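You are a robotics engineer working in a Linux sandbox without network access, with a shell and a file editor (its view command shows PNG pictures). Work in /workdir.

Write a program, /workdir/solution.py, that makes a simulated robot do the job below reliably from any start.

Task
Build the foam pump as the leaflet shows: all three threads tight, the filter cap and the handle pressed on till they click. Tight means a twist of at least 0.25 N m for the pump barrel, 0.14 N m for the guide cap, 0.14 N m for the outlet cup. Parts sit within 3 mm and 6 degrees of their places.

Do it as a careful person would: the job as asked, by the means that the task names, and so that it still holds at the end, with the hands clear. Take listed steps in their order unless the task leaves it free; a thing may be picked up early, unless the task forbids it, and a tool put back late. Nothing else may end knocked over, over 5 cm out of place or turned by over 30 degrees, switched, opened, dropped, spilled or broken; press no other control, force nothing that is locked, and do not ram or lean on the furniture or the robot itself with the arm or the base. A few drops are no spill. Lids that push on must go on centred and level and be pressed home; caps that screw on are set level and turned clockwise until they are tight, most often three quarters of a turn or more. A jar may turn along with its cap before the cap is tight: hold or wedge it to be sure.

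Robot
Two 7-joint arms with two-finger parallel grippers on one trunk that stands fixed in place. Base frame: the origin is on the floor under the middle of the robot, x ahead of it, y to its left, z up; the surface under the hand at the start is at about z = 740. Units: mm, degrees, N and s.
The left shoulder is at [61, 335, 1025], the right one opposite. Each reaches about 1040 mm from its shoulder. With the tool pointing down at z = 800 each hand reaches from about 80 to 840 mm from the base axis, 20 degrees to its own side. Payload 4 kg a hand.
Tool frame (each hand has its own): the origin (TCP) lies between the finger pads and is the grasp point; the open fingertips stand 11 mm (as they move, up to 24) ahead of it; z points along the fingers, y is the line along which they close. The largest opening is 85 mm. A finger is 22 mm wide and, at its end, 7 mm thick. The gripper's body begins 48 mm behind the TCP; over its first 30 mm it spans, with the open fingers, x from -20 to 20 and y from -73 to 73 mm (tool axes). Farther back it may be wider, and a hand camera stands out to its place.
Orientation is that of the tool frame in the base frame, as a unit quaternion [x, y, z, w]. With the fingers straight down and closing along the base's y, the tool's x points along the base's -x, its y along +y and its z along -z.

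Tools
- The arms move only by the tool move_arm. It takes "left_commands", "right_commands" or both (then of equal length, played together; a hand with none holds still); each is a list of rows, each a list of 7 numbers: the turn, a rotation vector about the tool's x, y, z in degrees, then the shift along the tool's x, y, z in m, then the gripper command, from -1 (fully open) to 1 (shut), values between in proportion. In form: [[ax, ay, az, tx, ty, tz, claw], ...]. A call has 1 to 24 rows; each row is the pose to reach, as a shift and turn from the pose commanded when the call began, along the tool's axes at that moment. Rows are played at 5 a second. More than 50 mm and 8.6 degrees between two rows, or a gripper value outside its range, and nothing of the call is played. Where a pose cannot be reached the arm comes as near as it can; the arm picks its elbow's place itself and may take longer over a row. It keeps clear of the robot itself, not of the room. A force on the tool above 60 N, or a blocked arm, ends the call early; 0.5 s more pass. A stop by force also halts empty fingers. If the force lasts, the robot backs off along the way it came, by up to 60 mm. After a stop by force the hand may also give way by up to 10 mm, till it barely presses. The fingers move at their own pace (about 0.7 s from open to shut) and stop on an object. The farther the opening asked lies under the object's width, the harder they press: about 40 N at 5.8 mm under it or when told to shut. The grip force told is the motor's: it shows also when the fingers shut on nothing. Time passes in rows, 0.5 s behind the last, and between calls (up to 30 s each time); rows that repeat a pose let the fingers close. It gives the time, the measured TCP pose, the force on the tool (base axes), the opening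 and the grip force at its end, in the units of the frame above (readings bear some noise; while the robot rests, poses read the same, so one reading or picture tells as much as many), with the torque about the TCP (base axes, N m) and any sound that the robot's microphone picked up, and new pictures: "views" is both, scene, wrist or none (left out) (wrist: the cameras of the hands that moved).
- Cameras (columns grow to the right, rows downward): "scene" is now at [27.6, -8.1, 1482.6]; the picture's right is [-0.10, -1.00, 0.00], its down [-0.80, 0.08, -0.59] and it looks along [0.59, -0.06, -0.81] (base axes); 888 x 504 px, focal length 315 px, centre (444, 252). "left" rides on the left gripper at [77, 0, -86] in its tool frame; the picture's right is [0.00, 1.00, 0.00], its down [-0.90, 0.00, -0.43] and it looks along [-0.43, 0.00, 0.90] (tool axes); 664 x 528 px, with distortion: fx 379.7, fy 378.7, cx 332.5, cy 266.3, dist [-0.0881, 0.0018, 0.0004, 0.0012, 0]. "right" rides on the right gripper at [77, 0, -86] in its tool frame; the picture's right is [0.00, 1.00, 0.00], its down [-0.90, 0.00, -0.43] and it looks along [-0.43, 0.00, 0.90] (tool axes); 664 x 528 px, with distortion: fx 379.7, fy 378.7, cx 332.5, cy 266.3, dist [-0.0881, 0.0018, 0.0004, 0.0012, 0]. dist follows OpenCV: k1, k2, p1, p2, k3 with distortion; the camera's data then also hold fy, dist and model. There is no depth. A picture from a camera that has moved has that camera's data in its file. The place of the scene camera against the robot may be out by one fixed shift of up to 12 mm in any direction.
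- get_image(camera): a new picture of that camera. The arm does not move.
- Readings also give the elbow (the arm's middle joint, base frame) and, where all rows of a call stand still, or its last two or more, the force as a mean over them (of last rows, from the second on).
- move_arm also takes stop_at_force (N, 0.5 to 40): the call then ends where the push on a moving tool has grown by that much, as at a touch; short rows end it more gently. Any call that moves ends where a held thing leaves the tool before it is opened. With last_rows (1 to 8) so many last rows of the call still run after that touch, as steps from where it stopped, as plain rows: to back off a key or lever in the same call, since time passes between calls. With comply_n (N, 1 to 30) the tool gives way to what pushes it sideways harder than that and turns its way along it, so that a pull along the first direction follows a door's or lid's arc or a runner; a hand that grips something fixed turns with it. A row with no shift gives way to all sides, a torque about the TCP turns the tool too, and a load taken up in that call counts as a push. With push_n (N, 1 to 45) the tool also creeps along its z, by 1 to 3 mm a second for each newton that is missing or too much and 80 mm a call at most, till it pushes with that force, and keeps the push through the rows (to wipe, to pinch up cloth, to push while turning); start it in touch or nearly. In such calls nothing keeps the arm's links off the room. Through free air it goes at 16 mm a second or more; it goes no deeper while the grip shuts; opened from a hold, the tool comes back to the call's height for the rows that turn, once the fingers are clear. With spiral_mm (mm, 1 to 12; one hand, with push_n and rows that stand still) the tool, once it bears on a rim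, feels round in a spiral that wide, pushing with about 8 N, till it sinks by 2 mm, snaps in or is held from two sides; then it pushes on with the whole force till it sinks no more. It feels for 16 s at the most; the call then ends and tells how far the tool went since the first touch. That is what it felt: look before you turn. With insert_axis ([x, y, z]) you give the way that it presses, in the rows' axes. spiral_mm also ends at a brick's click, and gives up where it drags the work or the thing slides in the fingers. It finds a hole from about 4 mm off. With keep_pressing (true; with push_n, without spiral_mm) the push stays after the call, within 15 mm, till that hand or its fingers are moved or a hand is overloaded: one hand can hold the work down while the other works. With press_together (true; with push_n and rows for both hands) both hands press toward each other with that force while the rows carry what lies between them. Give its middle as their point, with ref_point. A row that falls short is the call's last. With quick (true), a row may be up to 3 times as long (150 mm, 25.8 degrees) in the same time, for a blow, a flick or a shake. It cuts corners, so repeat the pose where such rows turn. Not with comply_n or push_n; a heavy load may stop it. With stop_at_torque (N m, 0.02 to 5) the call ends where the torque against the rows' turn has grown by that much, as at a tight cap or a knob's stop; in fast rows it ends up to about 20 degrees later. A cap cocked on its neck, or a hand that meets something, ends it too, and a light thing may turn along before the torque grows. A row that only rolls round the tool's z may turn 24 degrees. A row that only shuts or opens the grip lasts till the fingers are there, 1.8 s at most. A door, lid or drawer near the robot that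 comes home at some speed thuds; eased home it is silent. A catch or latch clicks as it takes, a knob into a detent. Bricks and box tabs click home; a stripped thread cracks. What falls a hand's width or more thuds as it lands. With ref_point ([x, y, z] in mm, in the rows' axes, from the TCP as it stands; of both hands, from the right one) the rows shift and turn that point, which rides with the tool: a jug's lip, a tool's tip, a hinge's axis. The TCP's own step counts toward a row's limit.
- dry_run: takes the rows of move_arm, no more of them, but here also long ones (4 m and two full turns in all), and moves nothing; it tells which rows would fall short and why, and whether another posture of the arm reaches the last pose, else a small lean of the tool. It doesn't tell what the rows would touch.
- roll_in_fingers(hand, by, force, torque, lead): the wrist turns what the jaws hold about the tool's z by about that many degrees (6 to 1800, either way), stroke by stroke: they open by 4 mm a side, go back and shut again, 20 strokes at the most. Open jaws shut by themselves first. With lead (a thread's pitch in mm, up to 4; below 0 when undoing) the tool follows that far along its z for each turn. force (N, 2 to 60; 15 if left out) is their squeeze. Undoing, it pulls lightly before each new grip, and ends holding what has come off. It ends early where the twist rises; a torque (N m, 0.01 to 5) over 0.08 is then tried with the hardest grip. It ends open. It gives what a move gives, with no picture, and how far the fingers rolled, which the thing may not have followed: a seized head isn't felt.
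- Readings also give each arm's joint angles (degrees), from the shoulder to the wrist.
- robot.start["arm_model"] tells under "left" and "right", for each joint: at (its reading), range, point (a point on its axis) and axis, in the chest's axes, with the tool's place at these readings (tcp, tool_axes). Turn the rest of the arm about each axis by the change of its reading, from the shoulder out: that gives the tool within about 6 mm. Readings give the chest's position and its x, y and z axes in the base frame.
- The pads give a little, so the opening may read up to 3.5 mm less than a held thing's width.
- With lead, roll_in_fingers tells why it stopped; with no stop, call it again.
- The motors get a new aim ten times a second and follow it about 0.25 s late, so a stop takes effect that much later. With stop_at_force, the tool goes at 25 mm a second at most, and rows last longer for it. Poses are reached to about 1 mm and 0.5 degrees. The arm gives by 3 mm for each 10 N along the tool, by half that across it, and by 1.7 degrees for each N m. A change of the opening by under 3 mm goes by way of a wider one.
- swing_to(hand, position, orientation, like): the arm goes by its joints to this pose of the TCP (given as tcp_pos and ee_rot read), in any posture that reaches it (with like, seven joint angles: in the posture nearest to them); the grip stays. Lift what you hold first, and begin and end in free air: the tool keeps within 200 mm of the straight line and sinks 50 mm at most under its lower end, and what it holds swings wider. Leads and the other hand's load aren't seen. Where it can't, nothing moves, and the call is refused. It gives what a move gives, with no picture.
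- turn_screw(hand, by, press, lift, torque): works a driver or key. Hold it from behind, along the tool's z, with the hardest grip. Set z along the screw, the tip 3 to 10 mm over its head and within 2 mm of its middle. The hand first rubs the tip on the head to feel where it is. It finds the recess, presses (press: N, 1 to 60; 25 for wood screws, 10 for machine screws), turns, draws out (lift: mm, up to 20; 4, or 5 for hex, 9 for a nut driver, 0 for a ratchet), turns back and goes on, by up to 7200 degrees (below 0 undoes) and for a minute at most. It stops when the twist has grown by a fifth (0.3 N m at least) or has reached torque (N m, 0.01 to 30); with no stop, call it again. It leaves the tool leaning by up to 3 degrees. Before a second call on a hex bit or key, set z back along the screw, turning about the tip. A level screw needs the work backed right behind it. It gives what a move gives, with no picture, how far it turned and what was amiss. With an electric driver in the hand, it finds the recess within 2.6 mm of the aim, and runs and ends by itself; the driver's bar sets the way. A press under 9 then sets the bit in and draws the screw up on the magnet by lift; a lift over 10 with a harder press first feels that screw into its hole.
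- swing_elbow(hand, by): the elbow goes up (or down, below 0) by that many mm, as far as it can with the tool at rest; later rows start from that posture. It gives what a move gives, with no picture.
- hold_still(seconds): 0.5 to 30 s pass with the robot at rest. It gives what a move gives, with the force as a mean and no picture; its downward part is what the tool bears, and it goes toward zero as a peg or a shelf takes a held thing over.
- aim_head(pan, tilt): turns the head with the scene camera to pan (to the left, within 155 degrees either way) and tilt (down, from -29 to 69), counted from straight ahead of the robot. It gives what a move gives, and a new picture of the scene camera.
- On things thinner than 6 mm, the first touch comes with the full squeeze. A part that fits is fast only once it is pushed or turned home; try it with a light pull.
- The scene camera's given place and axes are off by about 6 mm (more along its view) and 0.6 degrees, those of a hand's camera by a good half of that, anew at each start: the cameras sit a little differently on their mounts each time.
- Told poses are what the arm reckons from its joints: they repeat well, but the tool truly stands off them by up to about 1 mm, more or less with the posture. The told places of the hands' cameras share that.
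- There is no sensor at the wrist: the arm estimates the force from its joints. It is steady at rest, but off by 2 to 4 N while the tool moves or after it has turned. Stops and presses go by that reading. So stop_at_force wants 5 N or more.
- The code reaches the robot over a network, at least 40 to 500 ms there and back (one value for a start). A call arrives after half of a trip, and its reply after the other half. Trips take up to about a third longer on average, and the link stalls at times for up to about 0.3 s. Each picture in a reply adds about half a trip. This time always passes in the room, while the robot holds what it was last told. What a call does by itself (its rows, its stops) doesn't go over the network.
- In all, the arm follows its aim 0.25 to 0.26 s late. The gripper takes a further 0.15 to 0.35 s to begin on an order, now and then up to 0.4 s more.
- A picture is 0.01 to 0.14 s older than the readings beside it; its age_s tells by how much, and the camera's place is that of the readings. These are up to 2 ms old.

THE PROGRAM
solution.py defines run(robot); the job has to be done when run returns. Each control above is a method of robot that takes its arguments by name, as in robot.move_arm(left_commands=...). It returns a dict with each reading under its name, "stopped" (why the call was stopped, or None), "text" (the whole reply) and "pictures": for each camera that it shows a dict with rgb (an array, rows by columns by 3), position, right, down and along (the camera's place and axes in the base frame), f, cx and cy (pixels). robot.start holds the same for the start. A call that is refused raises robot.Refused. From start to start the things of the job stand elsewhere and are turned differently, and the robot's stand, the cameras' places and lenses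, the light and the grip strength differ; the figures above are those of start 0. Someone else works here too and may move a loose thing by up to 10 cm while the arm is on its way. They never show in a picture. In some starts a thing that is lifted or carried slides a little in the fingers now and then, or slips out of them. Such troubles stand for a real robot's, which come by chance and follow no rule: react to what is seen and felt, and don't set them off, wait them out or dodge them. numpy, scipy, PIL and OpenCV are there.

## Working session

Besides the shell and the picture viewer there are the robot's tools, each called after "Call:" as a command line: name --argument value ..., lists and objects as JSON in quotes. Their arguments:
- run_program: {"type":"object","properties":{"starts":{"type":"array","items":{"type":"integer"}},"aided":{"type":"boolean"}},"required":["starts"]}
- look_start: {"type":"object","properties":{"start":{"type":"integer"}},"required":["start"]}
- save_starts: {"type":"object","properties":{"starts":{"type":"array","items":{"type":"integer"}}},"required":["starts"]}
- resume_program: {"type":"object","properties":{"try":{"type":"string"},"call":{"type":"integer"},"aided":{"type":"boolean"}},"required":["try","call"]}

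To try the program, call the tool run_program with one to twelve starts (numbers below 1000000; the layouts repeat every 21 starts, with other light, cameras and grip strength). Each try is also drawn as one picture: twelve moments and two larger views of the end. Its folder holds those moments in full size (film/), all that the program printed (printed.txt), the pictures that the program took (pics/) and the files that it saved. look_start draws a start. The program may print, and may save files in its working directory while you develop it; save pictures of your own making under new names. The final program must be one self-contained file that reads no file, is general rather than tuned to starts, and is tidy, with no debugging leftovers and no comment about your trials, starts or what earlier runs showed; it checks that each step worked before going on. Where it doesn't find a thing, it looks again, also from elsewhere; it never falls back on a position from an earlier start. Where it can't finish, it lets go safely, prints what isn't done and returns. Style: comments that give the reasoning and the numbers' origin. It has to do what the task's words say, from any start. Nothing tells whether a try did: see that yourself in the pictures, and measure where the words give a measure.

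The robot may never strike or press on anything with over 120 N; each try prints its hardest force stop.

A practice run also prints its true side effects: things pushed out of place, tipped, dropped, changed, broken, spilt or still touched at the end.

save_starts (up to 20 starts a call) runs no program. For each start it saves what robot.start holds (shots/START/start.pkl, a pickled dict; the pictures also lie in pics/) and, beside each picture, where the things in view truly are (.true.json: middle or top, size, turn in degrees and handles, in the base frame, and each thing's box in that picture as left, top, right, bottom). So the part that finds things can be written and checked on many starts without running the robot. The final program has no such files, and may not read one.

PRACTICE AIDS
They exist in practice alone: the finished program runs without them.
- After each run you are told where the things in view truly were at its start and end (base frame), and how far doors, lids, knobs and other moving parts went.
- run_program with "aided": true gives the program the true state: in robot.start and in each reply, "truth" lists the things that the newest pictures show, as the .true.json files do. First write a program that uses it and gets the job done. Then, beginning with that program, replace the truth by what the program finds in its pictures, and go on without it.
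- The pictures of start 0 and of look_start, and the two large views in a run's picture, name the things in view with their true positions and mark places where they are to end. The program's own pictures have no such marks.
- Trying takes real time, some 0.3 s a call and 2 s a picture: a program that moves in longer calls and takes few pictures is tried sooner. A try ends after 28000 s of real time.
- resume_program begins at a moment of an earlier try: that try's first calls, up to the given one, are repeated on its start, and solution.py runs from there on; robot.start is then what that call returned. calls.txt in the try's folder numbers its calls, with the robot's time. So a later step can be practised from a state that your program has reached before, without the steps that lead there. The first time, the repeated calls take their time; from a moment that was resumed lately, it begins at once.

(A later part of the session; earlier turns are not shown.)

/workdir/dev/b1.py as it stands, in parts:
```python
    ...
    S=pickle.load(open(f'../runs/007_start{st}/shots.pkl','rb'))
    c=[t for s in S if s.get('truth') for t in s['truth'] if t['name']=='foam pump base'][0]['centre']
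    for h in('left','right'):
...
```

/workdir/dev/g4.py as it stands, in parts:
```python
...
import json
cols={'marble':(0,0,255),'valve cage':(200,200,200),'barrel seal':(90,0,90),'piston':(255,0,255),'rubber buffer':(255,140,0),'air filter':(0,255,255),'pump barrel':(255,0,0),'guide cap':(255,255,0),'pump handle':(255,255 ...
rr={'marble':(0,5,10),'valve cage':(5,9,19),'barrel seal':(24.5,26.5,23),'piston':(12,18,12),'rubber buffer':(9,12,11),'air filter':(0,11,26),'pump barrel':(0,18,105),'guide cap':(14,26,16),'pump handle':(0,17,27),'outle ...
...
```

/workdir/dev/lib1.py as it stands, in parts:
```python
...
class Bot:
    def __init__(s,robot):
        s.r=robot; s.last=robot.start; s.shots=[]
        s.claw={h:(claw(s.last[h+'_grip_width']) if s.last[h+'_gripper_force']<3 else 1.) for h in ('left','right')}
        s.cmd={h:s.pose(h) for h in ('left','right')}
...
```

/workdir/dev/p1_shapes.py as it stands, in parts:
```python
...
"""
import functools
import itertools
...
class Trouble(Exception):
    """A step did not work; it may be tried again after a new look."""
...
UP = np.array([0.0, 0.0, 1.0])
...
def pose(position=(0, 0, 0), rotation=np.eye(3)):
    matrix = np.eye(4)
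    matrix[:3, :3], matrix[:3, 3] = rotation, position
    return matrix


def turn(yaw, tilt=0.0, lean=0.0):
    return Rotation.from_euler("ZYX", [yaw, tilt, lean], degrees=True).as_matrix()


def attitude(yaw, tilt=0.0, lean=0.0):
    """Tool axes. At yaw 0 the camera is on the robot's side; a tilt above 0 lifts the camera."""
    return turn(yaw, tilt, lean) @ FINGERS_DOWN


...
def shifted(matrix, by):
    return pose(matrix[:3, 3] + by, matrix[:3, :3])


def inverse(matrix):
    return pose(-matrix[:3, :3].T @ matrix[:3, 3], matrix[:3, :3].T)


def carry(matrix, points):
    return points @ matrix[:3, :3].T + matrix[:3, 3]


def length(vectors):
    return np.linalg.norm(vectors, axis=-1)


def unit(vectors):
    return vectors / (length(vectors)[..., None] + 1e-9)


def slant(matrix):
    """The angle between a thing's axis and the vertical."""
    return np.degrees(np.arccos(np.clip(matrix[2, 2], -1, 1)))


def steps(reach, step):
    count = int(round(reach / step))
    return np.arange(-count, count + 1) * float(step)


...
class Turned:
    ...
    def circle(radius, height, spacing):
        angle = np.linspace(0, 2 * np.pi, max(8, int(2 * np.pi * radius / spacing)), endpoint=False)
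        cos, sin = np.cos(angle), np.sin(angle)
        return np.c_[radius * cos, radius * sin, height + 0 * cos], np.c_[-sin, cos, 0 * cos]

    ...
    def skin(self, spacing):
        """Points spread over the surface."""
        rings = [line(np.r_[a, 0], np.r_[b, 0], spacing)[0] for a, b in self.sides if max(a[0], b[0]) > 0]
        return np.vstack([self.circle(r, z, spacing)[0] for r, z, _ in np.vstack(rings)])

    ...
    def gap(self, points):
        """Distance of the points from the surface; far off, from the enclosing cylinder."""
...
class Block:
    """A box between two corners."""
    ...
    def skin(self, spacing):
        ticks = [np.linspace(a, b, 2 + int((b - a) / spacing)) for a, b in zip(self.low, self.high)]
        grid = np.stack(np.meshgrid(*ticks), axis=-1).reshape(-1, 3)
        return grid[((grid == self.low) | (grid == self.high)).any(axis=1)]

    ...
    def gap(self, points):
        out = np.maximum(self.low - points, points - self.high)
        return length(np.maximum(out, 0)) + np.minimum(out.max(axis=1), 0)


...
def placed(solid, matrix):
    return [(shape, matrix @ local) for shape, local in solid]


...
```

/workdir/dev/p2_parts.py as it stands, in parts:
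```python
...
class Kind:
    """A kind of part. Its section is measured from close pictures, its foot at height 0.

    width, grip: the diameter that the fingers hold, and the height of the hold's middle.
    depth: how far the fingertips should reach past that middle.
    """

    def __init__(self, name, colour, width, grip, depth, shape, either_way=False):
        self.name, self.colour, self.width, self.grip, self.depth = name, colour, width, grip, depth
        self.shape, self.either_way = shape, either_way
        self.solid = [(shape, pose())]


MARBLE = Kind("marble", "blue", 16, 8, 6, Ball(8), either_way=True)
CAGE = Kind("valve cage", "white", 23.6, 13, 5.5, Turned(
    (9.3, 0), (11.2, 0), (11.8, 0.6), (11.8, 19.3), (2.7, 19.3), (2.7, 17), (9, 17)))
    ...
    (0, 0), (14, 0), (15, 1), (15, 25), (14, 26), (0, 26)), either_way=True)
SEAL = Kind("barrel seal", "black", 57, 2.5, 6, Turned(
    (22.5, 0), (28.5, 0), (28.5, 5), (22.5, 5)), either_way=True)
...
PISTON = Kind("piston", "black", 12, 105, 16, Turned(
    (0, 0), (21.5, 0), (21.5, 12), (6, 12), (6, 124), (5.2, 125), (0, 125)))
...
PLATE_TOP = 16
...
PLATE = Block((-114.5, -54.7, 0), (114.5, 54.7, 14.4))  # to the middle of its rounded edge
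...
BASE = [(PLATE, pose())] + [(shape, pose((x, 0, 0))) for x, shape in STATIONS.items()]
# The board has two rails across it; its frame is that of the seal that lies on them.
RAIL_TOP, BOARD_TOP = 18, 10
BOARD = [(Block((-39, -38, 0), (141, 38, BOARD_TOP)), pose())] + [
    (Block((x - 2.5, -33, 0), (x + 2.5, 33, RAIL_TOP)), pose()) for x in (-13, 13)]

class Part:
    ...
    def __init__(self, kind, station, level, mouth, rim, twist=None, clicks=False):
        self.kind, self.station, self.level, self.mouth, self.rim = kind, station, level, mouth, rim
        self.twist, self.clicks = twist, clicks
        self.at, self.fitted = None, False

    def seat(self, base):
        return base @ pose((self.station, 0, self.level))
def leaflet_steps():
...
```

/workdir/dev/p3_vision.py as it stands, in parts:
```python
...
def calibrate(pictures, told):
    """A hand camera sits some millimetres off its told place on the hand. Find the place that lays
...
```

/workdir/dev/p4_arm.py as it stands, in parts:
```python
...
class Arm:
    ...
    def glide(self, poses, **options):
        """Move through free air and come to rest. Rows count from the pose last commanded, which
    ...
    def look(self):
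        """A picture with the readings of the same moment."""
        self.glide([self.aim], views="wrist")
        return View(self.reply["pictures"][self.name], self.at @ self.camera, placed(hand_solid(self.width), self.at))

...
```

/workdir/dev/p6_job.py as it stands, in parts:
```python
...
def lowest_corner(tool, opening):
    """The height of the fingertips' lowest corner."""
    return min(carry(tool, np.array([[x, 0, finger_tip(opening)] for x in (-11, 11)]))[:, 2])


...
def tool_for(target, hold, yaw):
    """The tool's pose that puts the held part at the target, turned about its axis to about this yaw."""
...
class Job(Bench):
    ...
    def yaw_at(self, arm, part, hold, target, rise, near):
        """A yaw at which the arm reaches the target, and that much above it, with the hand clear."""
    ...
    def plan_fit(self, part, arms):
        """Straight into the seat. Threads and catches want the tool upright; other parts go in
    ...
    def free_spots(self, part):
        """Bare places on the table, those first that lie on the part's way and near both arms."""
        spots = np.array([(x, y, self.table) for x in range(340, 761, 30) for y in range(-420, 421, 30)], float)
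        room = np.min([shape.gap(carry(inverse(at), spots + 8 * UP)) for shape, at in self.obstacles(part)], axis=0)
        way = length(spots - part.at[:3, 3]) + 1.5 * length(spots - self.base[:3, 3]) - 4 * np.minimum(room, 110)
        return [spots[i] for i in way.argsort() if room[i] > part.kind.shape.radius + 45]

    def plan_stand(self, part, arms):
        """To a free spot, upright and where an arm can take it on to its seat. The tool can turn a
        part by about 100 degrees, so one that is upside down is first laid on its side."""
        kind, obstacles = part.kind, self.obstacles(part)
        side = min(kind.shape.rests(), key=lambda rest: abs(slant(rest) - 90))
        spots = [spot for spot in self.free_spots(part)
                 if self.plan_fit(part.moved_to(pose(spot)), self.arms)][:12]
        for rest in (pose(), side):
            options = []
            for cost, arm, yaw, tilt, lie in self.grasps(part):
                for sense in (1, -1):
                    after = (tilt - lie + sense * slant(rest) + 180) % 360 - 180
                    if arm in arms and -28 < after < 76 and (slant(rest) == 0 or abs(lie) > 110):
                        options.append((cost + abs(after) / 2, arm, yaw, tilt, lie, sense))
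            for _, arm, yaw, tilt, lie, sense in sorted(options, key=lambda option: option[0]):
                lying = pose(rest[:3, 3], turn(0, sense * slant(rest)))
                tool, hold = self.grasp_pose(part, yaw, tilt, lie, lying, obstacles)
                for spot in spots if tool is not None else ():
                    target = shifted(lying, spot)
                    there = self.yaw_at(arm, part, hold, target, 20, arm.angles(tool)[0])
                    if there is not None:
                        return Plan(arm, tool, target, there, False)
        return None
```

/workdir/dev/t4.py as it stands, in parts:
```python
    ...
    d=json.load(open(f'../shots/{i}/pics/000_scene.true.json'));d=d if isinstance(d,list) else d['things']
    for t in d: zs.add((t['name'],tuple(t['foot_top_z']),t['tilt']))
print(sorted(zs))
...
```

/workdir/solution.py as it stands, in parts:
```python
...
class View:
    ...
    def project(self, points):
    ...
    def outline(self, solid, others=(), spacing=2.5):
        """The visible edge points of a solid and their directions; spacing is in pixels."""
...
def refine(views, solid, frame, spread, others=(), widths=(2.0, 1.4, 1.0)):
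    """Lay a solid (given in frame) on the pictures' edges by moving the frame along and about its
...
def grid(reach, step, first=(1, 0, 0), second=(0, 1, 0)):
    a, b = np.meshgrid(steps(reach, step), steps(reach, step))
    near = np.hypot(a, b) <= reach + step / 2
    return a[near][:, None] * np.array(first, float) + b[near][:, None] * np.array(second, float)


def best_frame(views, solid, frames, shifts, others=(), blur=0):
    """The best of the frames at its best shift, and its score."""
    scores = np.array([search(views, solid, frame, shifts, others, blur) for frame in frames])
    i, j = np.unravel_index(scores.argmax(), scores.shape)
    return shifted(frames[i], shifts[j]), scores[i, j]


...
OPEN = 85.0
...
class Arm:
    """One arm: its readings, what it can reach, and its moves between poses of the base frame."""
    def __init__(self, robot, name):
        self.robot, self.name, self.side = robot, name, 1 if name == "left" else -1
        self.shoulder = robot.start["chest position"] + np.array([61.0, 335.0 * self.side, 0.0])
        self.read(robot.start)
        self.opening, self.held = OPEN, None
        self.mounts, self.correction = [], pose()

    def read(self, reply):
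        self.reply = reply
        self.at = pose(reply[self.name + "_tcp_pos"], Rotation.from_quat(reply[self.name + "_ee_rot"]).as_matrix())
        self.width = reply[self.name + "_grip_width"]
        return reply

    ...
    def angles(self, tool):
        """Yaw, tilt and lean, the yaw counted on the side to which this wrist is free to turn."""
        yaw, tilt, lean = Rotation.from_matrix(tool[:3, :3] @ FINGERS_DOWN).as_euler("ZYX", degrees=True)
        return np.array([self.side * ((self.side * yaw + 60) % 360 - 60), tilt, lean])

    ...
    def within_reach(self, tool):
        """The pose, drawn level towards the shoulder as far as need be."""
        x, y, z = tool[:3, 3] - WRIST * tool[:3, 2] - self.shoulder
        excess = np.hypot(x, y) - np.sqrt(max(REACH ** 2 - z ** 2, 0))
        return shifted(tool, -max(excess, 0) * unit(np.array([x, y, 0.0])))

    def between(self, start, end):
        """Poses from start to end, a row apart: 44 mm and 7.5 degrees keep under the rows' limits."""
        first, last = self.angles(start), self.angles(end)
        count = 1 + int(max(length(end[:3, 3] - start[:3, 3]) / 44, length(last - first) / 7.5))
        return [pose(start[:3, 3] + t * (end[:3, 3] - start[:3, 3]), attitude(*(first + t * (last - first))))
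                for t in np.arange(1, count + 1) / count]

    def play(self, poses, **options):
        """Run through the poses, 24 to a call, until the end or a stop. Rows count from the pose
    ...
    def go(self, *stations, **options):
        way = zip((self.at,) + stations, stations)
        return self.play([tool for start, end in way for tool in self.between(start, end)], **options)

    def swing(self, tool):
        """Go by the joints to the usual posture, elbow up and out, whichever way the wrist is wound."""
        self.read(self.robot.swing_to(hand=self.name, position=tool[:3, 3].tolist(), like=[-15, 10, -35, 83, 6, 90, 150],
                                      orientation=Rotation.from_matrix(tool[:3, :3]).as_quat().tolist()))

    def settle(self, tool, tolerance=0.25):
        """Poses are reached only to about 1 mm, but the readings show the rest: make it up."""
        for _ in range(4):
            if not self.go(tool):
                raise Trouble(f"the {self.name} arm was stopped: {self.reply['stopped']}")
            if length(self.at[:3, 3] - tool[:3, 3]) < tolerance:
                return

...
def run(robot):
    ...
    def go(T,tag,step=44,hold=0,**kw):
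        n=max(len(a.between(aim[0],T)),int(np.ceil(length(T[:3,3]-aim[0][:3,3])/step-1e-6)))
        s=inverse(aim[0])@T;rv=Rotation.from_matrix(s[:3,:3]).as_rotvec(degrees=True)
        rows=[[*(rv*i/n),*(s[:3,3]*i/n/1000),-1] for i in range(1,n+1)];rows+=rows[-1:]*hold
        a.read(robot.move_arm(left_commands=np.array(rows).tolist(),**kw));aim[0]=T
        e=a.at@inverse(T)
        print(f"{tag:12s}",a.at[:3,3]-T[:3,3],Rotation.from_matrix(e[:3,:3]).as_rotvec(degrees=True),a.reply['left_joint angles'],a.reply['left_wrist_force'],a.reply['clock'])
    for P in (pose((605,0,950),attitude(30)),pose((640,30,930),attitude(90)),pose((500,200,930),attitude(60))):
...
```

```bash
cd /workdir/dev; python3 - <<'E'
s=open('p2_parts.py').read()
s=s.replace('''RAIL_TOP, BOARD_TOP = 18, 10
BOARD = [(Block((-39, -38, 0), (141, 38, BOARD_TOP)), pose())] + [
    (Block((x - 2.5, -33, 0), (x + 2.5, 33, RAIL_TOP)), pose()) for x in (-13, 13)]''','''RAIL_TOP, BOARD_TOP = 18, 8
PLANK = Block((-39.5, -38, 0), (140.5, 38, BOARD_TOP))
BOARD = [(PLANK, pose())] + [(Block((x - 3, -30, 0), (x + 3, 30, RAIL_TOP)), pose()) for x in (-15, 15)]''')
s=s.replace('''        self.at, self.fitted = None, False

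''','''        self.at, self.fitted, self.itself = None, False, self

    def moved_to(self, at):
        """The same part as if it stood elsewhere."""
        other = copy.copy(self)
        other.at = at
        return other

''')
s=s.replace('SEAL = Kind("barrel seal", "black", 57, 2.5, 6,','SEAL = Kind("barrel seal", "black", 57, 2.5, 5.5,')
open('p2_parts.py','w').write(s)
s=open('p1_shapes.py').read()
s=s.replace('import functools','import copy\nimport functools')
open('p1_shapes.py','w').write(s)
E
cat > p5_bench.py <<'E'


# --------------------------------------------------------------------------------- the bench

def level_frame(at):
    """An upright frame at a thing's foot, its x towards where the thing leans."""
    return pose(at[:3, 3], turn(np.degrees(np.arctan2(at[1, 2], at[0, 2]))))


class Bench:
    """What is known of the things on the table, and the hands' ways over them."""

    def __init__(self, robot):
        self.robot, self.arms = robot, [Arm(robot, "left"), Arm(robot, "right")]
        self.parts = leaflet_steps()
        self.table, self.base, self.board, self.leaflet = 740.0, None, None, []
        self.parked = set()

    def pump(self):
        """The base with all that is fitted to it."""
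        return placed(BASE, self.base) + [(part.kind.shape, part.at) for part in self.parts if part.fitted]

    def obstacles(self, but=None):
        fixtures = [placed(solid, at) for solid, at in ((BASE, self.base), (BOARD, self.board)) if at is not None]
        parts = [(part.kind.shape, part.at) for part in self.parts
                 if part.at is not None and part is not getattr(but, "itself", None)]
        return sum(fixtures, []) + parts + self.leaflet

    def floor(self, point):
        """The height of the surface under a point."""
        for block, at, top in ((PLATE, self.base, PLATE_TOP), (PLANK, self.board, BOARD_TOP)):
            if at is not None and block.gap(carry(inverse(at), point[None]) * (1, 1, 0))[0] <= 0:
                return self.table + top
        return self.table

    def travel(self, arm, tool):
        """Up, across and down. Across, the hand and its load stay above the tallest part wherever
        that may have been put meanwhile, and 20 mm off all that is known."""
        for other in self.arms:
            if other is not arm and other not in self.parked:
                self.park(other)
        self.parked.discard(arm)
        cloud, obstacles = arm.cloud(), self.obstacles(arm.held)
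        near = length(tool[:2, 3] - arm.aim[:2, 3]) < 45 and length(arm.angles(tool) - arm.angles(arm.aim)) < 20
        for height in np.arange(0 if near else PISTON.shape.height + 20, 330, 20):
            ends = [arm.within_reach(shifted(end, UP * max(self.table + height - carry(end, cloud)[:, 2].min(), 0)))
                    for end in (arm.aim, tool)]
            across = [arm.within_reach(waypoint) for waypoint in arm.between(*ends)]
            if gap(obstacles, np.vstack([carry(waypoint, cloud) for waypoint in across])) > (7 if near else 20):
                break
        # The arm runs a row behind, so each corner is repeated or it would be cut.
        up = arm.between(arm.aim, ends[0]) + [ends[0]] if length(ends[0][:3, 3] - arm.aim[:3, 3]) > 1 else []
        down = [ends[1]] + arm.between(ends[1], tool) if length(ends[1][:3, 3] - tool[:3, 3]) > 1 else []
        arm.glide(up + across + down)

    def park(self, arm):
        """High up at the near corner of the table, out of the other arm's way."""
        others = set(self.parked)
        self.parked = set(self.arms)
        self.travel(arm, pose((380, 520 * arm.side, self.table + 360), attitude(50 * arm.side)))
        self.parked = others | {arm}

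    def measure(self, part, view, reach=9):
        """Place a part that lies within reach of where it is thought to be. False if it is not there."""
        frame, others = level_frame(part.at), self.obstacles(part)
        solid = placed(part.kind.solid, inverse(frame) @ part.at)
        lying = 6 < slant(part.at) < 174
        frames = [frame @ pose(rotation=turn(yaw)) for yaw in (steps(12, 3) if lying else [0])]
        frame, _ = best_frame([view], solid, frames, grid(reach, 0.8), others)
        frame, fit = refine([view], solid, frame, [2, 2, 0, 0, 0, 3 * lying], others)
        at = frame @ solid[0][1]
        note("measure", part.kind.name, at[:3, 3] - part.at[:3, 3], fit=fit, view=view, solid=placed(solid, frame), others=others)
        if fit < 0.3:
            return False
        part.at = at
        return True

    def measure_base(self, view, others, reach=8, height=0.0):
        """Place the base, and with it all that is fitted."""
        solid = placed(self.pump(), inverse(self.base))
        frames = [self.base @ pose(rotation=turn(yaw)) for yaw in steps(3, 1.5)]
        frame, _ = best_frame([view], solid, frames, grid(reach, 1), others)
        frame, fit = refine([view], solid, frame, [2, 2, height, 0, 0, 1.5], others)
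        note("base", frame[:3, 3] - self.base[:3, 3], fit=fit, view=view, solid=placed(solid, frame), others=others)
        if fit < 0.3:
            return False
        self.move_base(frame)
        return True

    def move_base(self, frame):
        for part in self.parts:
            if part.fitted:
                part.at = frame @ inverse(self.base) @ part.at
        self.base = frame
E
cat > p7_steps.py <<'E'

    def plan(self, part, arms):
        plan = self.plan_fit(part, arms) or self.plan_stand(part, arms)
        if plan is None:
            raise Trouble("no hand can get at it")
        return plan

    def vantage(self, arm, grasp, part):
        """From where to look at a part: the fingertips 20 mm over its top, and the camera nearly
        above it, so that a doubt about the height hardly moves it sideways."""
        top = carry(part.at, part.kind.shape.skin(5))[:, 2].max()
        rise = max(top + 20 - lowest_corner(grasp, OPEN), 45)
        return arm.within_reach(shifted(grasp, UP * rise - 30 * grasp[:3, 0] * (1, 1, 0)))

    def pick(self, part):
        """Look at a part from near by, and grip it."""
        plan = self.plan(part, self.arms)
        arm, kind = plan.arm, part.kind
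        arm.opening = OPEN
        self.travel(arm, self.vantage(arm, plan.grasp, part))
        before = part.at
        if not self.measure(part, arm.look()):
            part.at = None
            raise Trouble("it is not where it was")
        grasp = shifted(plan.grasp, (part.at - before)[:3, 3])
        arm.opening = kind.width + self.ROOM
        arm.settle(shifted(grasp, UP * (kind.shape.height + 4 + part.at[2, 3] - lowest_corner(grasp, kind.width))))
        if not arm.go(grasp, stop_at_force=10):
            raise Trouble("the fingers met something")
        arm.settle(grasp)
        arm.grip(kind.width - 9)
        note("grip", kind.name, arm.width, arm.reply[arm.name + "_gripper_force"], arm.reply[arm.name + "_wrist_force"])
        if abs(arm.width - kind.width + 1) > 3.5:
            raise Trouble(f"the fingers closed to {arm.width:.0f} mm")
        arm.held, arm.hold = part, inverse(arm.at) @ part.at
        arm.hold[1, 3] = 0
        return plan

    def measure_hold(self, arm, view):
        kind = arm.held.kind
        grip = arm.at @ pose(carry(arm.hold, UP * kind.grip))
        solid = placed(kind.solid, inverse(grip) @ arm.at @ arm.hold)
        frame, fit = refine([view], solid, grip, [0.3, 0.3, 0.5, 0.1, 0.2, 0])
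        free, free_fit = refine([view], solid, grip, [3, 1, 3, 1, 3, 0])
        off = inverse(grip) @ free
        note("hold", (inverse(grip) @ frame)[:3, 3], off[:3, 3], off[:3, 2] * 57, free_fit, fit=fit, view=view, solid=placed(solid, frame))
        arm.hold = inverse(arm.at) @ frame @ solid[0][1]

    def fit(self, part, plan):
        arm, kind = plan.arm, part.kind
        rise = part.mouth - part.level
        tool = tool_for(part.seat(self.base), arm.hold, plan.yaw)
        aside = -(kind.shape.radius + 20) * unit(tool[:3, 0] * (1, 1, 0))
        self.travel(arm, arm.within_reach(shifted(tool, aside + UP * (rise + 14))))
        view = arm.look()
        self.measure_hold(arm, view)
        if not self.measure_base(view, placed(kind.solid, arm.at @ arm.hold)):
            raise Trouble("the base is not where it was")
        seat = part.seat(self.base)
        tool = tool_for(seat, arm.hold, plan.yaw)
        short = max(self.table + part.rim + 1.2 - lowest_corner(tool, kind.width), 0)
        arm.glide(arm.between(arm.aim, shifted(tool, UP * (rise + 10))))
        arm.settle(shifted(tool, UP * max(rise + 4, short)))
        rows = [shifted(tool, UP * z) for z in np.linspace(max(rise + 4, short), short - (0 if short else 1.5), 1 + int((rise + 4) / 2.5))]
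        arm.play(rows + rows[-1:], stop_at_force=7)
        note("insert", kind.name, short, (arm.at - tool)[:3, 3], arm.reply["stopped"], arm.reply[arm.name + "_wrist_force"], arm.reply.get("heard"))
        if part.clicks:
            for push in (20, 30, 43):
                arm.play([arm.aim] * 8, push_n=push)
                note("press", push, (arm.at - tool)[:3, 3], arm.reply["stopped"], arm.reply[arm.name + "_wrist_force"], arm.reply.get("heard"))
                if "click" in str(arm.reply.get("heard")):
                    break
        if part.twist:
            arm.read(self.robot.roll_in_fingers(hand=arm.name, by=1080, force=15, torque=part.twist * 1.4, lead=3))
            note("roll", (arm.at - tool)[:3, 3], {k: v for k, v in arm.reply.items() if not k.startswith(("left", "right", "chest", "truth", "text"))})
            arm.aim = arm.at
        arm.held = None
        arm.grip(kind.width + 10)
        part.at = seat
        up = shifted(arm.aim, UP * max(self.table + max(part.level + kind.shape.height, part.mouth) + 12 - lowest_corner(arm.aim, kind.width), 5))
        arm.glide(arm.between(arm.aim, up))
        arm.opening = OPEN
        arm.glide(arm.between(up, arm.within_reach(shifted(up, 10 * UP - 25 * unit(up[:3, 0] * (1, 1, 0))))))
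        view = arm.look()
        frame, fit = refine([view], kind.solid, seat, [1, 1, 3, 0, 0, 0], self.pump())
        note("after", kind.name, (frame - seat)[:3, 3], fit=fit, view=view, solid=placed(kind.solid, frame), others=self.pump())
        part.fitted = True

    def set_down(self, part, plan):
        arm, kind = plan.arm, part.kind
        tool = tool_for(plan.target, arm.hold, plan.yaw)
        self.travel(arm, shifted(tool, 15 * UP))
        arm.go(tool, stop_at_force=7)
        arm.held = None
        arm.grip(kind.width + self.ROOM)
        part.at = plan.target
        arm.glide(arm.between(arm.aim, shifted(arm.aim, UP * (kind.shape.height + 20))))

    def build(self):
        self.survey()
        for part in self.parts:
            while not part.fitted:
                note("step", part.kind.name, job=self)
                try:
                    if part.at is None:
                        self.find(part)
                    plan = self.pick(part)
                    (self.fit if plan.final else self.set_down)(part, plan)
                except Trouble as trouble:
                    print(part.kind.name, trouble)
                    if part.at is not None:
                        return
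        for arm in self.arms:
            self.park(arm)
E
cat > hook.py <<'E'


# ======================= development hook (not part of the final program) =======================
import pickle, time, base64, zlib
np.set_printoptions(suppress=True, precision=2, linewidth=220)
DEV = dict(calls=0, log=[], tiles=[], clock=0, truth={})


def overlay(view, solid, others=(), size=260, label='', pad=14):
    P, D = view.outline(solid, others, spacing=3)
    uv = view.project(P if len(P) else np.array([at[:3, 3] for _, at in solid]))
    c = (uv.min(0) + uv.max(0)) / 2; h = max((uv.max(0) - uv.min(0)).max() / 2 + pad, 45); s = size / (2 * h)
    M = np.array([[s, 0, size / 2 - s * c[0]], [0, s, size / 2 - s * c[1]]])
    im = cv2.warpAffine((255 * (view.rgb / 255) ** .75).astype(np.uint8), M, (size, size), flags=cv2.INTER_CUBIC)
    for p in (uv - c) * s + size / 2: cv2.circle(im, (int(p[0] * 8), int(p[1] * 8)), 4, (255, 0, 255), -1, cv2.LINE_AA, 3)
    im = np.ascontiguousarray(im[::-1, ::-1]); cv2.putText(im, label, (3, 14), 0, .45, (255, 255, 0)); return im


def snapshot(job):
    return dict(table=job.table, base=job.base, board=job.board, parts=[(p.at, p.fitted) for p in job.parts],
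                leaflet=[(s.low, s.high, at) for s, at in job.leaflet], parked=[a.name for a in job.parked],
                arms=[dict(camera=a.camera, aim=a.aim, opening=a.opening, hold=a.hold, shoulder=a.shoulder,
                           held=job.parts.index(a.held) if a.held else None) for a in job.arms])


def note(tag, *values, fit=None, view=None, solid=None, others=(), job=None):
    text = ' '.join(f'{v:.2f}' if isinstance(v, float) else str(np.asarray(v)) if isinstance(v, list) else str(v) for v in values)
    print(f"[{DEV['calls']}|{DEV['clock']:.0f}s] {tag} {text}" + (f' fit={fit:.2f}' if fit is not None else ''))
    if view is not None and solid:
        DEV['tiles'].append(overlay(view, solid, others, label=f"{DEV['calls']} {tag} {fit:.2f}"))
    DEV['log'].append(dict(note=tag, call=DEV['calls'], state=snapshot(DEV['job']) if 'job' in DEV else None, values=text))


class Proxy:
    def __init__(self, robot):
        self._r, self.start, self.Refused = robot, robot.start, robot.Refused
        self.keep('start', {}, robot.start)

    def keep(self, name, kw, reply):
        r = dict(reply)
        r['pictures'] = {k: {**p, 'rgb': cv2.imencode('.png', p['rgb'])[1]} for k, p in (reply.get('pictures') or {}).items()}
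        DEV['log'].append(dict(name=name, kw=kw, reply=r, call=DEV['calls']))
        DEV['clock'] = reply.get('clock', DEV['clock'])
        if reply.get('truth'): DEV['truth'] = reply['truth']

    def __getattr__(self, name):
        def call(**kw):
            DEV['calls'] += 1
            reply = getattr(self._r, name)(**kw)
            self.keep(name, kw, reply)
            return reply
        return call


def truth_list():
    t = DEV['truth']
    if isinstance(t, dict): t = t.get('things') or sum((v if isinstance(v, list) else v['things'] for v in t.values()), [])
    return t


class AidedJob(Job):
    def survey(self):
        for arm in self.arms:
            arm.camera, q = calibrate([self.robot.start['pictures'][arm.name]], arm.camera)
            arm.swing(pose((420, 260 * arm.side, 1130), attitude(5 * arm.side)))
        for arm in self.arms: self.park(arm)
        self.robot.get_image(camera='scene')
        self.find(None)
        arm = self.arms[0]
        self.travel(arm, arm.within_reach(pose(self.base[:3, 3] + (45, 0, 150), attitude(5))))
        self.measure_base(arm.look(), [], height=3.0)
        dz = self.base[2, 3] - self.table
        self.table += dz
        for p in self.parts: p.at = shifted(p.at, UP * dz)
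        self.board = shifted(self.board, UP * dz)

    def find(self, part):
        if part is not None:
            for arm in self.arms: self.park(arm)
            self.robot.get_image(camera='scene')
        T = truth_list(); used = []
        for p in self.parts:
            c = [t for t in T if t['name'] == p.kind.name and t not in used and (part is None or length(np.array(t['centre'][:2]) - p.seat(self.base)[:2, 3]) > 100 or p.kind not in (MARBLE, CAGE))]
            if p.fitted or (part is not None and p is not part): continue
            if part is not None: c = [t for t in c if all(q.at is None or q is p or length(q.at[:2, 3] - t['centre'][:2]) > 8 for q in self.parts)]
            t = c[0]; used.append(t)
            p.at = pose((*t['centre'][:2], t['foot_top_z'][0] + self.table - 740))
        if part is None:
            by = {t['name']: t for t in T}
            b = by['foam pump base']; self.base = pose((*b['centre'][:2], 740), turn(b['yaw']))
            b, s = by['parts board'], by['barrel seal']; d = np.subtract(b['centre'], s['centre'])
            self.board = pose((*s['centre'][:2], 740), turn(np.degrees(np.arctan2(d[1], d[0]))))


def run(robot):
    import traceback
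    robot = Proxy(robot)
    try:
        if RESUME:
            st = pickle.loads(zlib.decompress(base64.b64decode(RESUME)))
            DEV['calls'] = st['call']
            fake = dict(rgb=None, position=[0, 0, 0], right=[1, 0, 0], down=[0, 1, 0], along=[0, 0, 1])
            robot.start = {'chest position': [0, 0, 1025], **robot.start, 'pictures': dict(left=fake, right=fake)}
        job = DEV['job'] = (AidedJob if AIDED else Job)(robot)
        if RESUME:
            job.table, job.base, job.board = st['table'], st['base'], st['board']
            job.leaflet = [(Block(a, b), at) for a, b, at in st['leaflet']]
            for p, (at, fitted) in zip(job.parts, st['parts']): p.at, p.fitted = at, fitted
            for a, d in zip(job.arms, st['arms']):
                a.__dict__.update(d); a.held = None if d['held'] is None else job.parts[d['held']]
            job.parked = {a for a in job.arms if a.name in st['parked']}
            job.survey = lambda: None
        job.build()
    except Exception:
        traceback.print_exc(file=__import__('sys').stdout)
    finally:
        pickle.dump(DEV['log'], open('log.pkl', 'wb'))
        tiles = DEV['tiles']
        for k in range(0, len(tiles), 24):
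            t = tiles[k:k + 24]; t += [t[0] * 0] * (-len(t) % 6)
            cv2.imwrite(f'tiles{k // 24}.png', np.vstack([np.hstack(t[i:i + 6]) for i in range(0, len(t), 6)])[..., ::-1])
        print('.\n.\n.\ndone', sum(p.fitted for p in DEV['job'].parts), DEV['clock'], time.process_time())
E
cat > mk.py <<'E'
# usage: mk.py aided|plain [run_dir call]
import sys,glob,pickle,base64,zlib
src=''.join(open(f).read() for f in sorted(glob.glob('/workdir/dev/p[0-9]_*.py')))
res=''
if len(sys.argv)>2:
    L=pickle.load(open(glob.glob(f'/workdir/runs/{sys.argv[2]}*/log.pkl')[0],'rb'));call=int(sys.argv[3])
    st=[e for e in L if e.get('note') and e['call']==call][-1]['state'];st['call']=call
    res=base64.b64encode(zlib.compress(pickle.dumps(st))).decode()
open('/workdir/solution.py','w').write(src+open('/workdir/dev/hook.py').read()+f"\nAIDED={sys.argv[1]=='aided'}\nRESUME={res!r}\n")
E
python3 mk.py aided; cat > t5.py <<'E'
# planning on all layouts
import sys,pickle,json,time
exec(open('/workdir/solution.py').read())
class R:
    def __init__(s,i): s.start=pickle.load(open(f'/workdir/shots/{i}/start.pkl','rb'))
for i in range(21):
    j=AidedJob(R(i));d=json.load(open(f'/workdir/shots/{i}/pics/000_scene.true.json'));DEV['truth']=d
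    try: j.find(None)
    except Exception as e: print(i,'truth incomplete',e);continue
    out=[];t=time.time()
    for p in j.parts:
        for k in range(3):
            try: pl=j.plan(p,j.arms)
            except Trouble: out.append(p.kind.name+':NONE');break
            a=pl.arm.angles(pl.grasp)
            out.append(f"{p.kind.name.split()[-1][:3]}:{pl.arm.name[0]}{a[0]:.0f}/{a[1]:.0f}>{pl.yaw}"+('' if pl.final else f'@{pl.target[:2,3]}'))
            p.at=pl.target
            if pl.final: break
        p.fitted=True
    print(i,j.base[:2,3],f'{time.time()-t:.1f}s',' '.join(out))
E
python3 t5.py
```

```text
0 [605.   0.] 44.2s mar:l15/-10>15 mar:l30/0>30 cag:l30/0>30 cag:l30/0>30 fil:r-30/0>-30 sea:l30/0>30 cap:r-30/0>-30 cup:r-30/-10>-30@[730. -90.] cup:r-30/0>-30 bar:l30/-10>30@[730. 180.] bar:l30/0>30 pis:l30/0>30 cap:r-30/0>-30 buf:r-30/0>-30 han:r-30/-10>-30@[ 730. -210.] han:r-30/0>-30
1 [605.   0.] 13.1s mar:l30/0>30 mar:l30/0>30 cag:l30/0>30 cag:l30/0>30 fil:r-30/0>-30 sea:l30/0>30 cap:r-30/-10>-30@[730. -90.] cap:r-30/0>-30 cup:r-30/0>-30 bar:l30/0>30 pis:l30/-19>15 cap:r-30/0>-30 buf:r-30/10>-30 han:r-30/0>-30
2 [ 605. -100.] 11.7s mar:l0/-10>0 mar:l30/-10>0 cag:r-30/-10>-30 cag:l45/-10>0 fil:r-30/-10>-30 sea:l30/0>30 cap:r-30/0>-30 cup:r-30/0>-30 bar:l30/0>30@[580. 120.] bar:r-30/0>-30 pis:l30/-10>0 cap:r-30/0>-30 buf:r-30/0>-30 han:r-45/0>-45
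3 [605. -50.] 12.3s mar:l30/0>30 mar:l30/-10>30 cag:l30/0>30 cag:l30/-10>30 fil:r-30/0>-30 sea:l30/0>30 cap:r-30/0>-30 cup:r-30/0>-30 bar:l15/-27>15@[730. 150.] bar:l30/0>30 pis:l30/-10>30 cap:r-30/0>-30 buf:r-30/0>-30 han:r-30/0>-30
4 [605. -50.] 14.5s mar:r-30/0>-30 mar:l30/-10>30 cag:r-30/0>-30 cag:r-30/-10>-30 fil:r-30/0>-30 sea:l30/0>30 cap:r-30/0>-30 cup:r-30/0>-30 bar:l30/0>30 pis:l30/-10>30 cap:r-30/10>-30@[ 460. -270.] cap:r-30/0>-30 buf:r-30/0>-30 han:r-30/0>-30
5 [605. 100.] 12.5s mar:l30/0>30 mar:l30/0>30 cag:l30/-10>30 cag:l30/0>30 fil:r-30/-10>0 sea:l30/0>30 cap:r-45/0>-45@[610. -90.] cap:l30/0>30 cup:r-30/0>-30 bar:l45/0>45 pis:l30/0>30 cap:l30/0>30 buf:r-30/-10>-15 han:l30/0>30
6 [605. -50.] 27.6s mar:l30/0>30 mar:r-30/0>-30 cag:l30/0>30 cag:r-30/0>-30 fil:r-30/0>-30 sea:l30/0>30 cap:r-30/-10>-30@[ 460. -120.] cap:r-30/0>-30 cup:r-30/0>-30 bar:l30/-10>30@[730. 150.] bar:l30/0>30 pis:l30/-10>30 cap:l30/0>30 buf:r-30/0>-30 han:r-30/0>-30
7 [655. -50.] 27.7s mar:l135/19>135 mar:l30/-10>0 cag:l30/0>30 cag:r-30/0>-30 fil:r-15/-27>-15@[ 670. -240.] fil:r-30/0>-30 sea:l30/0>30 cap:r-30/0>-30 cup:r-45/0>-45 bar:l30/0>30@[490.   0.] bar:r-30/0>-30 pis:l15/-10>-15 cap:r-30/0>-30 buf:r-30/0>-30 han:r-30/0>-30
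8 [605.  50.] 0.9s mar:l30/0>30 mar:l30/0>30 cag:l30/-10>30 cag:l30/0>30 fil:l30/0>30 sea:l30/0>30 cap:l30/0>30 cup:r-30/0>-30 bar:l30/0>30 pis:l30/0>30 cap:l30/0>30 buf:r-30/0>-30 han:r-30/0>-30
9 [605. -50.] 16.6s mar:l30/0>30 mar:r-30/0>-30 cag:l30/0>30 cag:l30/-10>30 fil:r-30/0>-30 sea:l30/0>30 cap:r-30/0>-30 cup:r-30/0>-30 bar:l180/10>180@[730. 150.] bar:l30/0>30 pis:r-15/-10>-15 cap:r-30/0>-30 buf:r-30/0>-30 han:r-45/0>-45
10 [605.  50.] 0.9s mar:l30/0>30 mar:l30/0>30 cag:l30/-10>30 cag:l15/-10>15 fil:l30/0>30 sea:l30/0>30 cap:l30/0>30 cup:r-30/0>-30 bar:l30/0>30 pis:l30/0>30 cap:l30/0>30 buf:r-30/0>-30 han:r-30/0>-30
11 truth incomplete list index out of range
12 [605.   0.] 12.1s mar:l30/0>30 mar:l30/0>30 cag:l30/-10>30 cag:l30/0>30 fil:r-30/0>-30 sea:l30/0>30 cap:r-30/0>-30 cup:r-30/0>-30 bar:l30/-10>30@[730. 300.] bar:l30/0>30 pis:l30/-10>30 cap:r-30/0>-30 buf:l30/0>30 han:r-30/0>-30
13 truth incomplete list index out of range
14 [655.   0.] 61.7s mar:r-30/0>-30 mar:l30/-10>30 cag:r-30/0>-30 cag:l45/-10>30 fil:r-30/-10>-30 sea:l30/0>30 cap:r-30/0>-30@[490. -30.] cap:l30/0>30 cup:r-30/0>-30 bar:l0/-10>15@[730. 210.] bar:l30/0>30 pis:l30/-10>30 guide cap:NONE buf:r-30/-10>-30 pump handle:NONE
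15 [605.   0.] 17.9s mar:l30/0>30 mar:l15/0>15 cag:l30/0>30 cag:l45/0>45 fil:r-30/0>-30 sea:l30/0>30 cap:r-30/0>-30 cup:r-30/0>-30 bar:l30/0>30 pis:l30/0>30 cap:r-30/0>-30 buf:r-30/0>-30 han:r-30/10>-30@[ 460. -180.] han:r-30/0>-30
16 [605. 100.] 18.6s mar:l30/0>30 mar:l30/-10>30 cag:l30/0>30 cag:l30/0>30 fil:r-15/-19>15 sea:l30/0>30 cap:l30/0>30 cup:r-30/0>-30 bar:l30/0>30 pis:l45/0>45 cap:l30/0>30 buf:l30/0>30 han:r-30/0>-30@[ 580. -150.] han:l30/0>30
17 [605.  50.] 25.5s mar:l30/0>30 mar:r-30/0>-30 cag:l30/0>30 cag:l15/-19>15 fil:r-30/-10>-30 sea:l30/0>30 cap:r-30/0>-30@[ 460. -120.] cap:l30/0>30 cup:l30/0>30 bar:l30/-10>30@[430.  90.] bar:l30/0>30 pis:l30/0>30 cap:r-30/0>-30 buf:l30/-10>30 han:l30/0>30
18 [605. -50.] 12.6s mar:l30/0>30 mar:r-30/0>-30 cag:l30/0>30 cag:l30/-10>30 fil:r-30/10>-30 sea:l30/0>30 cap:r-45/0>-45 cup:r-30/0>-30 bar:r-30/-10>-30@[430. -60.] bar:r-30/0>-30 pis:l30/-10>30 cap:r-30/0>-30 buf:r-30/0>-30 han:r-30/0>-30
19 [655. -50.] 49.5s mar:l30/0>30 mar:r-30/0>-30 cag:l30/0>30 cag:l30/-10>0 fil:r-30/0>-30 sea:l30/0>30 cap:r-30/0>-30 cup:r-30/0>-30 bar:l30/0>30@[490.   0.] bar:r-30/0>-30 pis:r-0/-19>0 cap:r-30/-10>-30@[ 700. -240.] cap:r-30/0>-30 buf:r-30/0>-30 han:r-30/-10>-30@[ 760. -270.] han:r-30/0>-30
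20 [655.  50.] 61.0s mar:l30/0>30 mar:l30/-10>30 cag:l150/30>135@[490.  90.] cag:l30/0>30 cag:l30/0>30 fil:l30/0>30 sea:l30/0>30 cap:r-30/0>-30@[490.  30.] cap:l30/0>30 cup:r-30/0>-30 bar:l30/0>30 pis:l15/-19>15 cap:r-0/-10>0@[490.  60.] cap:l30/0>30 buf:l30/0>30 han:r-30/0>-30@[ 550. -180.] han:l30/0>30
```

```bash
cd /workdir/dev; python3 - <<'E'
s=open('p6_job.py').read()
s=s.replace('''        spots = [spot for spot in self.free_spots(part)
                 if self.plan_fit(part.moved_to(pose(spot)), self.arms)][:12]
''','''        spots = self.free_spots(part)
        useful = functools.cache(lambda i: self.plan_fit(part.moved_to(pose(spots[i])), self.arms) is not None)
''')
s=s.replace('''                for spot in spots if tool is not None else ():
                    target = shifted(lying, spot)
                    there = self.yaw_at(arm, part, hold, target, 20, arm.angles(tool)[0])
                    if there is not None:
''','''                for i in range(min(len(spots), 60)) if tool is not None else ():
                    target = shifted(lying, spots[i])
                    there = self.yaw_at(arm, part, hold, target, 20, arm.angles(tool)[0])
                    if there is not None and useful(i):
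''')
open('p6_job.py','w').write(s)
E
python3 mk.py aided; python3 -c "import ast;ast.parse(open('/workdir/solution.py').read())"; python3 --version
```

```text
Python 3.13.15
```

Call:
run_program --starts '[8]' --aided true

```text
start 8: the program ran to its end; ended at 24 s after 5 calls; force stops 0; side effects: none; picture: runs/009_start8/film.png
truly, at the start (base frame, mm): marble middle [718.0, 263.0, 748.0], turned -144.0 degrees; valve cage middle [728.0, 76.0, 750.0], turned -19.0 degrees; marble middle [456.0, 370.0, 748.0], turned 9.0 degrees; valve cage middle [661.0, 349.0, 750.0], turned 91.0 degrees; barrel seal middle [583.0, 358.0, 760.0], turned -106.0 degrees; piston middle [757.0, 339.0, 803.0], turned -124.0 degrees; rubber buffer middle [726.0, -81.0, 745.0], turned 180.0 degrees; air filter middle [528.0, -157.0, 753.0], turned -164.0 degrees; pump barrel middle [708.0, 498.0, 792.0], turned 118.0 degrees; guide cap middle [399.0, 113.0, 751.0], turned -50.0 degrees; pump handle middle [444.0, -127.0, 753.0], turned -42.0 degrees; outlet cup middle [678.0, -388.0, 763.0], turned -146.0 degrees; filter cap middle [361.0, -195.0, 755.0], turned -44.0 degrees; parts board middle [569.0, 309.0, 749.0], turned -106.0 degrees; foam pump base middle [605.0, 50.0, 763.0], turned -90.0 degrees
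truly, at the end (base frame, mm): marble middle [718.0, 263.0, 748.0], turned -144.0 degrees; valve cage middle [728.0, 76.0, 750.0], turned -19.0 degrees; marble middle [456.0, 370.0, 748.0], turned 9.0 degrees; valve cage middle [661.0, 349.0, 750.0], turned 91.0 degrees; barrel seal middle [583.0, 358.0, 760.0], turned -106.0 degrees; piston middle [757.0, 339.0, 803.0], turned -124.0 degrees; rubber buffer middle [726.0, -81.0, 745.0], turned 180.0 degrees; air filter middle [528.0, -157.0, 753.0], turned -164.0 degrees; pump barrel middle [708.0, 498.0, 792.0], turned 118.0 degrees; guide cap middle [399.0, 113.0, 751.0], turned -50.0 degrees; pump handle middle [444.0, -127.0, 753.0], turned -42.0 degrees; outlet cup middle [678.0, -388.0, 763.0], turned -146.0 degrees; filter cap middle [361.0, -195.0, 755.0], turned -44.0 degrees
Traceback (most recent call last):
  File "solution.py", line 1084, in run
    job.build()
    ~~~~~~~~~^^
  File "solution.py", line 957, in build
    self.survey()
    ~~~~~~~~~~~^^
  File "solution.py", line 1039, in survey
    self.find(None)
    ~~~~~~~~~^^^^^^
  File "solution.py", line 1061, in find
    b = by['foam pump base']; self.base = pose((*b['centre'][:2], 740), turn(b['yaw']))
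        ~~^^^^^^^^^^^^^^^^^^
KeyError: 'foam pump base'
.
.
.
done 0 23.7 1.22266287
```

```bash
cd /workdir; cat runs/009_start8/calls.txt; python3 - <<'E'
import pickle
L=pickle.load(open('runs/009_start8/log.pkl','rb'))
for e in L:
    if 'reply' in e:
        t=e['reply'].get('truth');print(e['name'],type(t),[x['name'] for x in t] if t else None, e['reply']['text'][:300].replace('\n',' | '))
E
```

```text
1 17.2 s swing_to
2 19.2 s swing_to
3 21.4 s move_arm
4 23.7 s move_arm
5 23.8 s get_image
start <class 'list'> ['marble', 'valve cage', 'marble', 'valve cage', 'barrel seal', 'piston', 'rubber buffer', 'air filter', 'pump barrel', 'guide cap', 'pump handle', 'outlet cup', 'filter cap', 'parts board', 'foam pump base'] clock: 0.0 | left_tcp_pos: [517.7, 353.4, 1009.3] | left_ee_rot: [0.001, 1.0, 0.0, 0.0] | left_wrist_force: [0.0, 0.0, 0.0] | left_moment: [0.0, 0.0, 0.0] | left_grip_width: 85.3 | left_gripper_force: 0.0 | left_joint angles: [23.6, 24.9, 40.3, 86.7, -16.4, 74.4, -161.4] | left_elbow: [229.1, 264.0, 1404.9] | right_t
swing_to <class 'list'> ['marble', 'valve cage', 'marble', 'valve cage', 'barrel seal', 'piston', 'rubber buffer', 'air filter', 'pump barrel', 'guide cap', 'pump handle', 'outlet cup', 'filter cap', 'foam pump base', 'parts board'] clock: 17.2 | left_tcp_pos: [420.0, 260.2, 1129.7] | left_ee_rot: [-0.046, 0.999, 0.0, -0.001] | left_wrist_force: [-0.8, 0.9, 0.0] | left_moment: [-0.13, -0.12, -0.1] | left_grip_width: 85.3 | left_gripper_force: 0.1 | left_joint angles: [-16.3, 9.3, -32.8, 82.5, 5.0, 89.7, 158.6] | left_elbow: [120.0, 354.0, 1441
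swing_to <class 'list'> ['marble', 'valve cage', 'marble', 'valve cage', 'barrel seal', 'piston', 'rubber buffer', 'air filter', 'pump barrel', 'guide cap', 'pump handle', 'outlet cup', 'filter cap', 'parts board'] clock: 19.2 | left_tcp_pos: [420.1, 260.1, 1129.7] | left_ee_rot: [-0.046, 0.999, 0.0, -0.001] | left_wrist_force: [-1.0, -0.3, -1.5] | left_moment: [-0.02, -0.19, -0.08] | left_grip_width: 85.3 | left_gripper_force: 0.2 | left_joint angles: [-16.3, 9.3, -32.8, 82.5, 5.0, 89.7, 158.5] | left_elbow: [120.0, 354.0, 1
move_arm <class 'list'> ['marble', 'valve cage', 'marble', 'valve cage', 'barrel seal', 'piston', 'rubber buffer', 'air filter', 'pump barrel', 'guide cap', 'pump handle', 'outlet cup', 'filter cap'] clock: 21.4 | left_tcp_pos: [381.3, 520.7, 1100.3] | left_ee_rot: [-0.419, 0.908, 0.0, 0.0] | left_wrist_force: [-0.9, -0.8, -0.1] | left_moment: [0.09, -0.23, -0.11] | left_grip_width: 85.3 | left_gripper_force: 0.1 | left_joint angles: [-40.5, 8.8, -11.5, 87.1, 1.7, 84.3, 159.3] | left_elbow: [104.0, 375.1, 1440.
move_arm <class 'list'> ['marble', 'valve cage', 'marble', 'valve cage', 'barrel seal', 'piston', 'rubber buffer', 'air filter', 'pump barrel', 'guide cap', 'pump handle', 'outlet cup', 'filter cap'] clock: 23.7 | left_tcp_pos: [381.3, 519.9, 1100.4] | left_ee_rot: [-0.419, 0.908, 0.0, 0.001] | left_wrist_force: [-0.3, -0.6, 0.0] | left_moment: [0.12, -0.01, 0.04] | left_grip_width: 85.3 | left_gripper_force: 0.2 | left_joint angles: [-40.4, 8.7, -11.5, 87.2, 1.8, 84.2, 159.3] | left_elbow: [104.0, 375.1, 1440.
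get_image <class 'list'> ['marble', 'valve cage', 'marble', 'valve cage', 'barrel seal', 'piston', 'rubber buffer', 'air filter', 'pump barrel', 'guide cap', 'pump handle', 'outlet cup', 'filter cap'] taken
```

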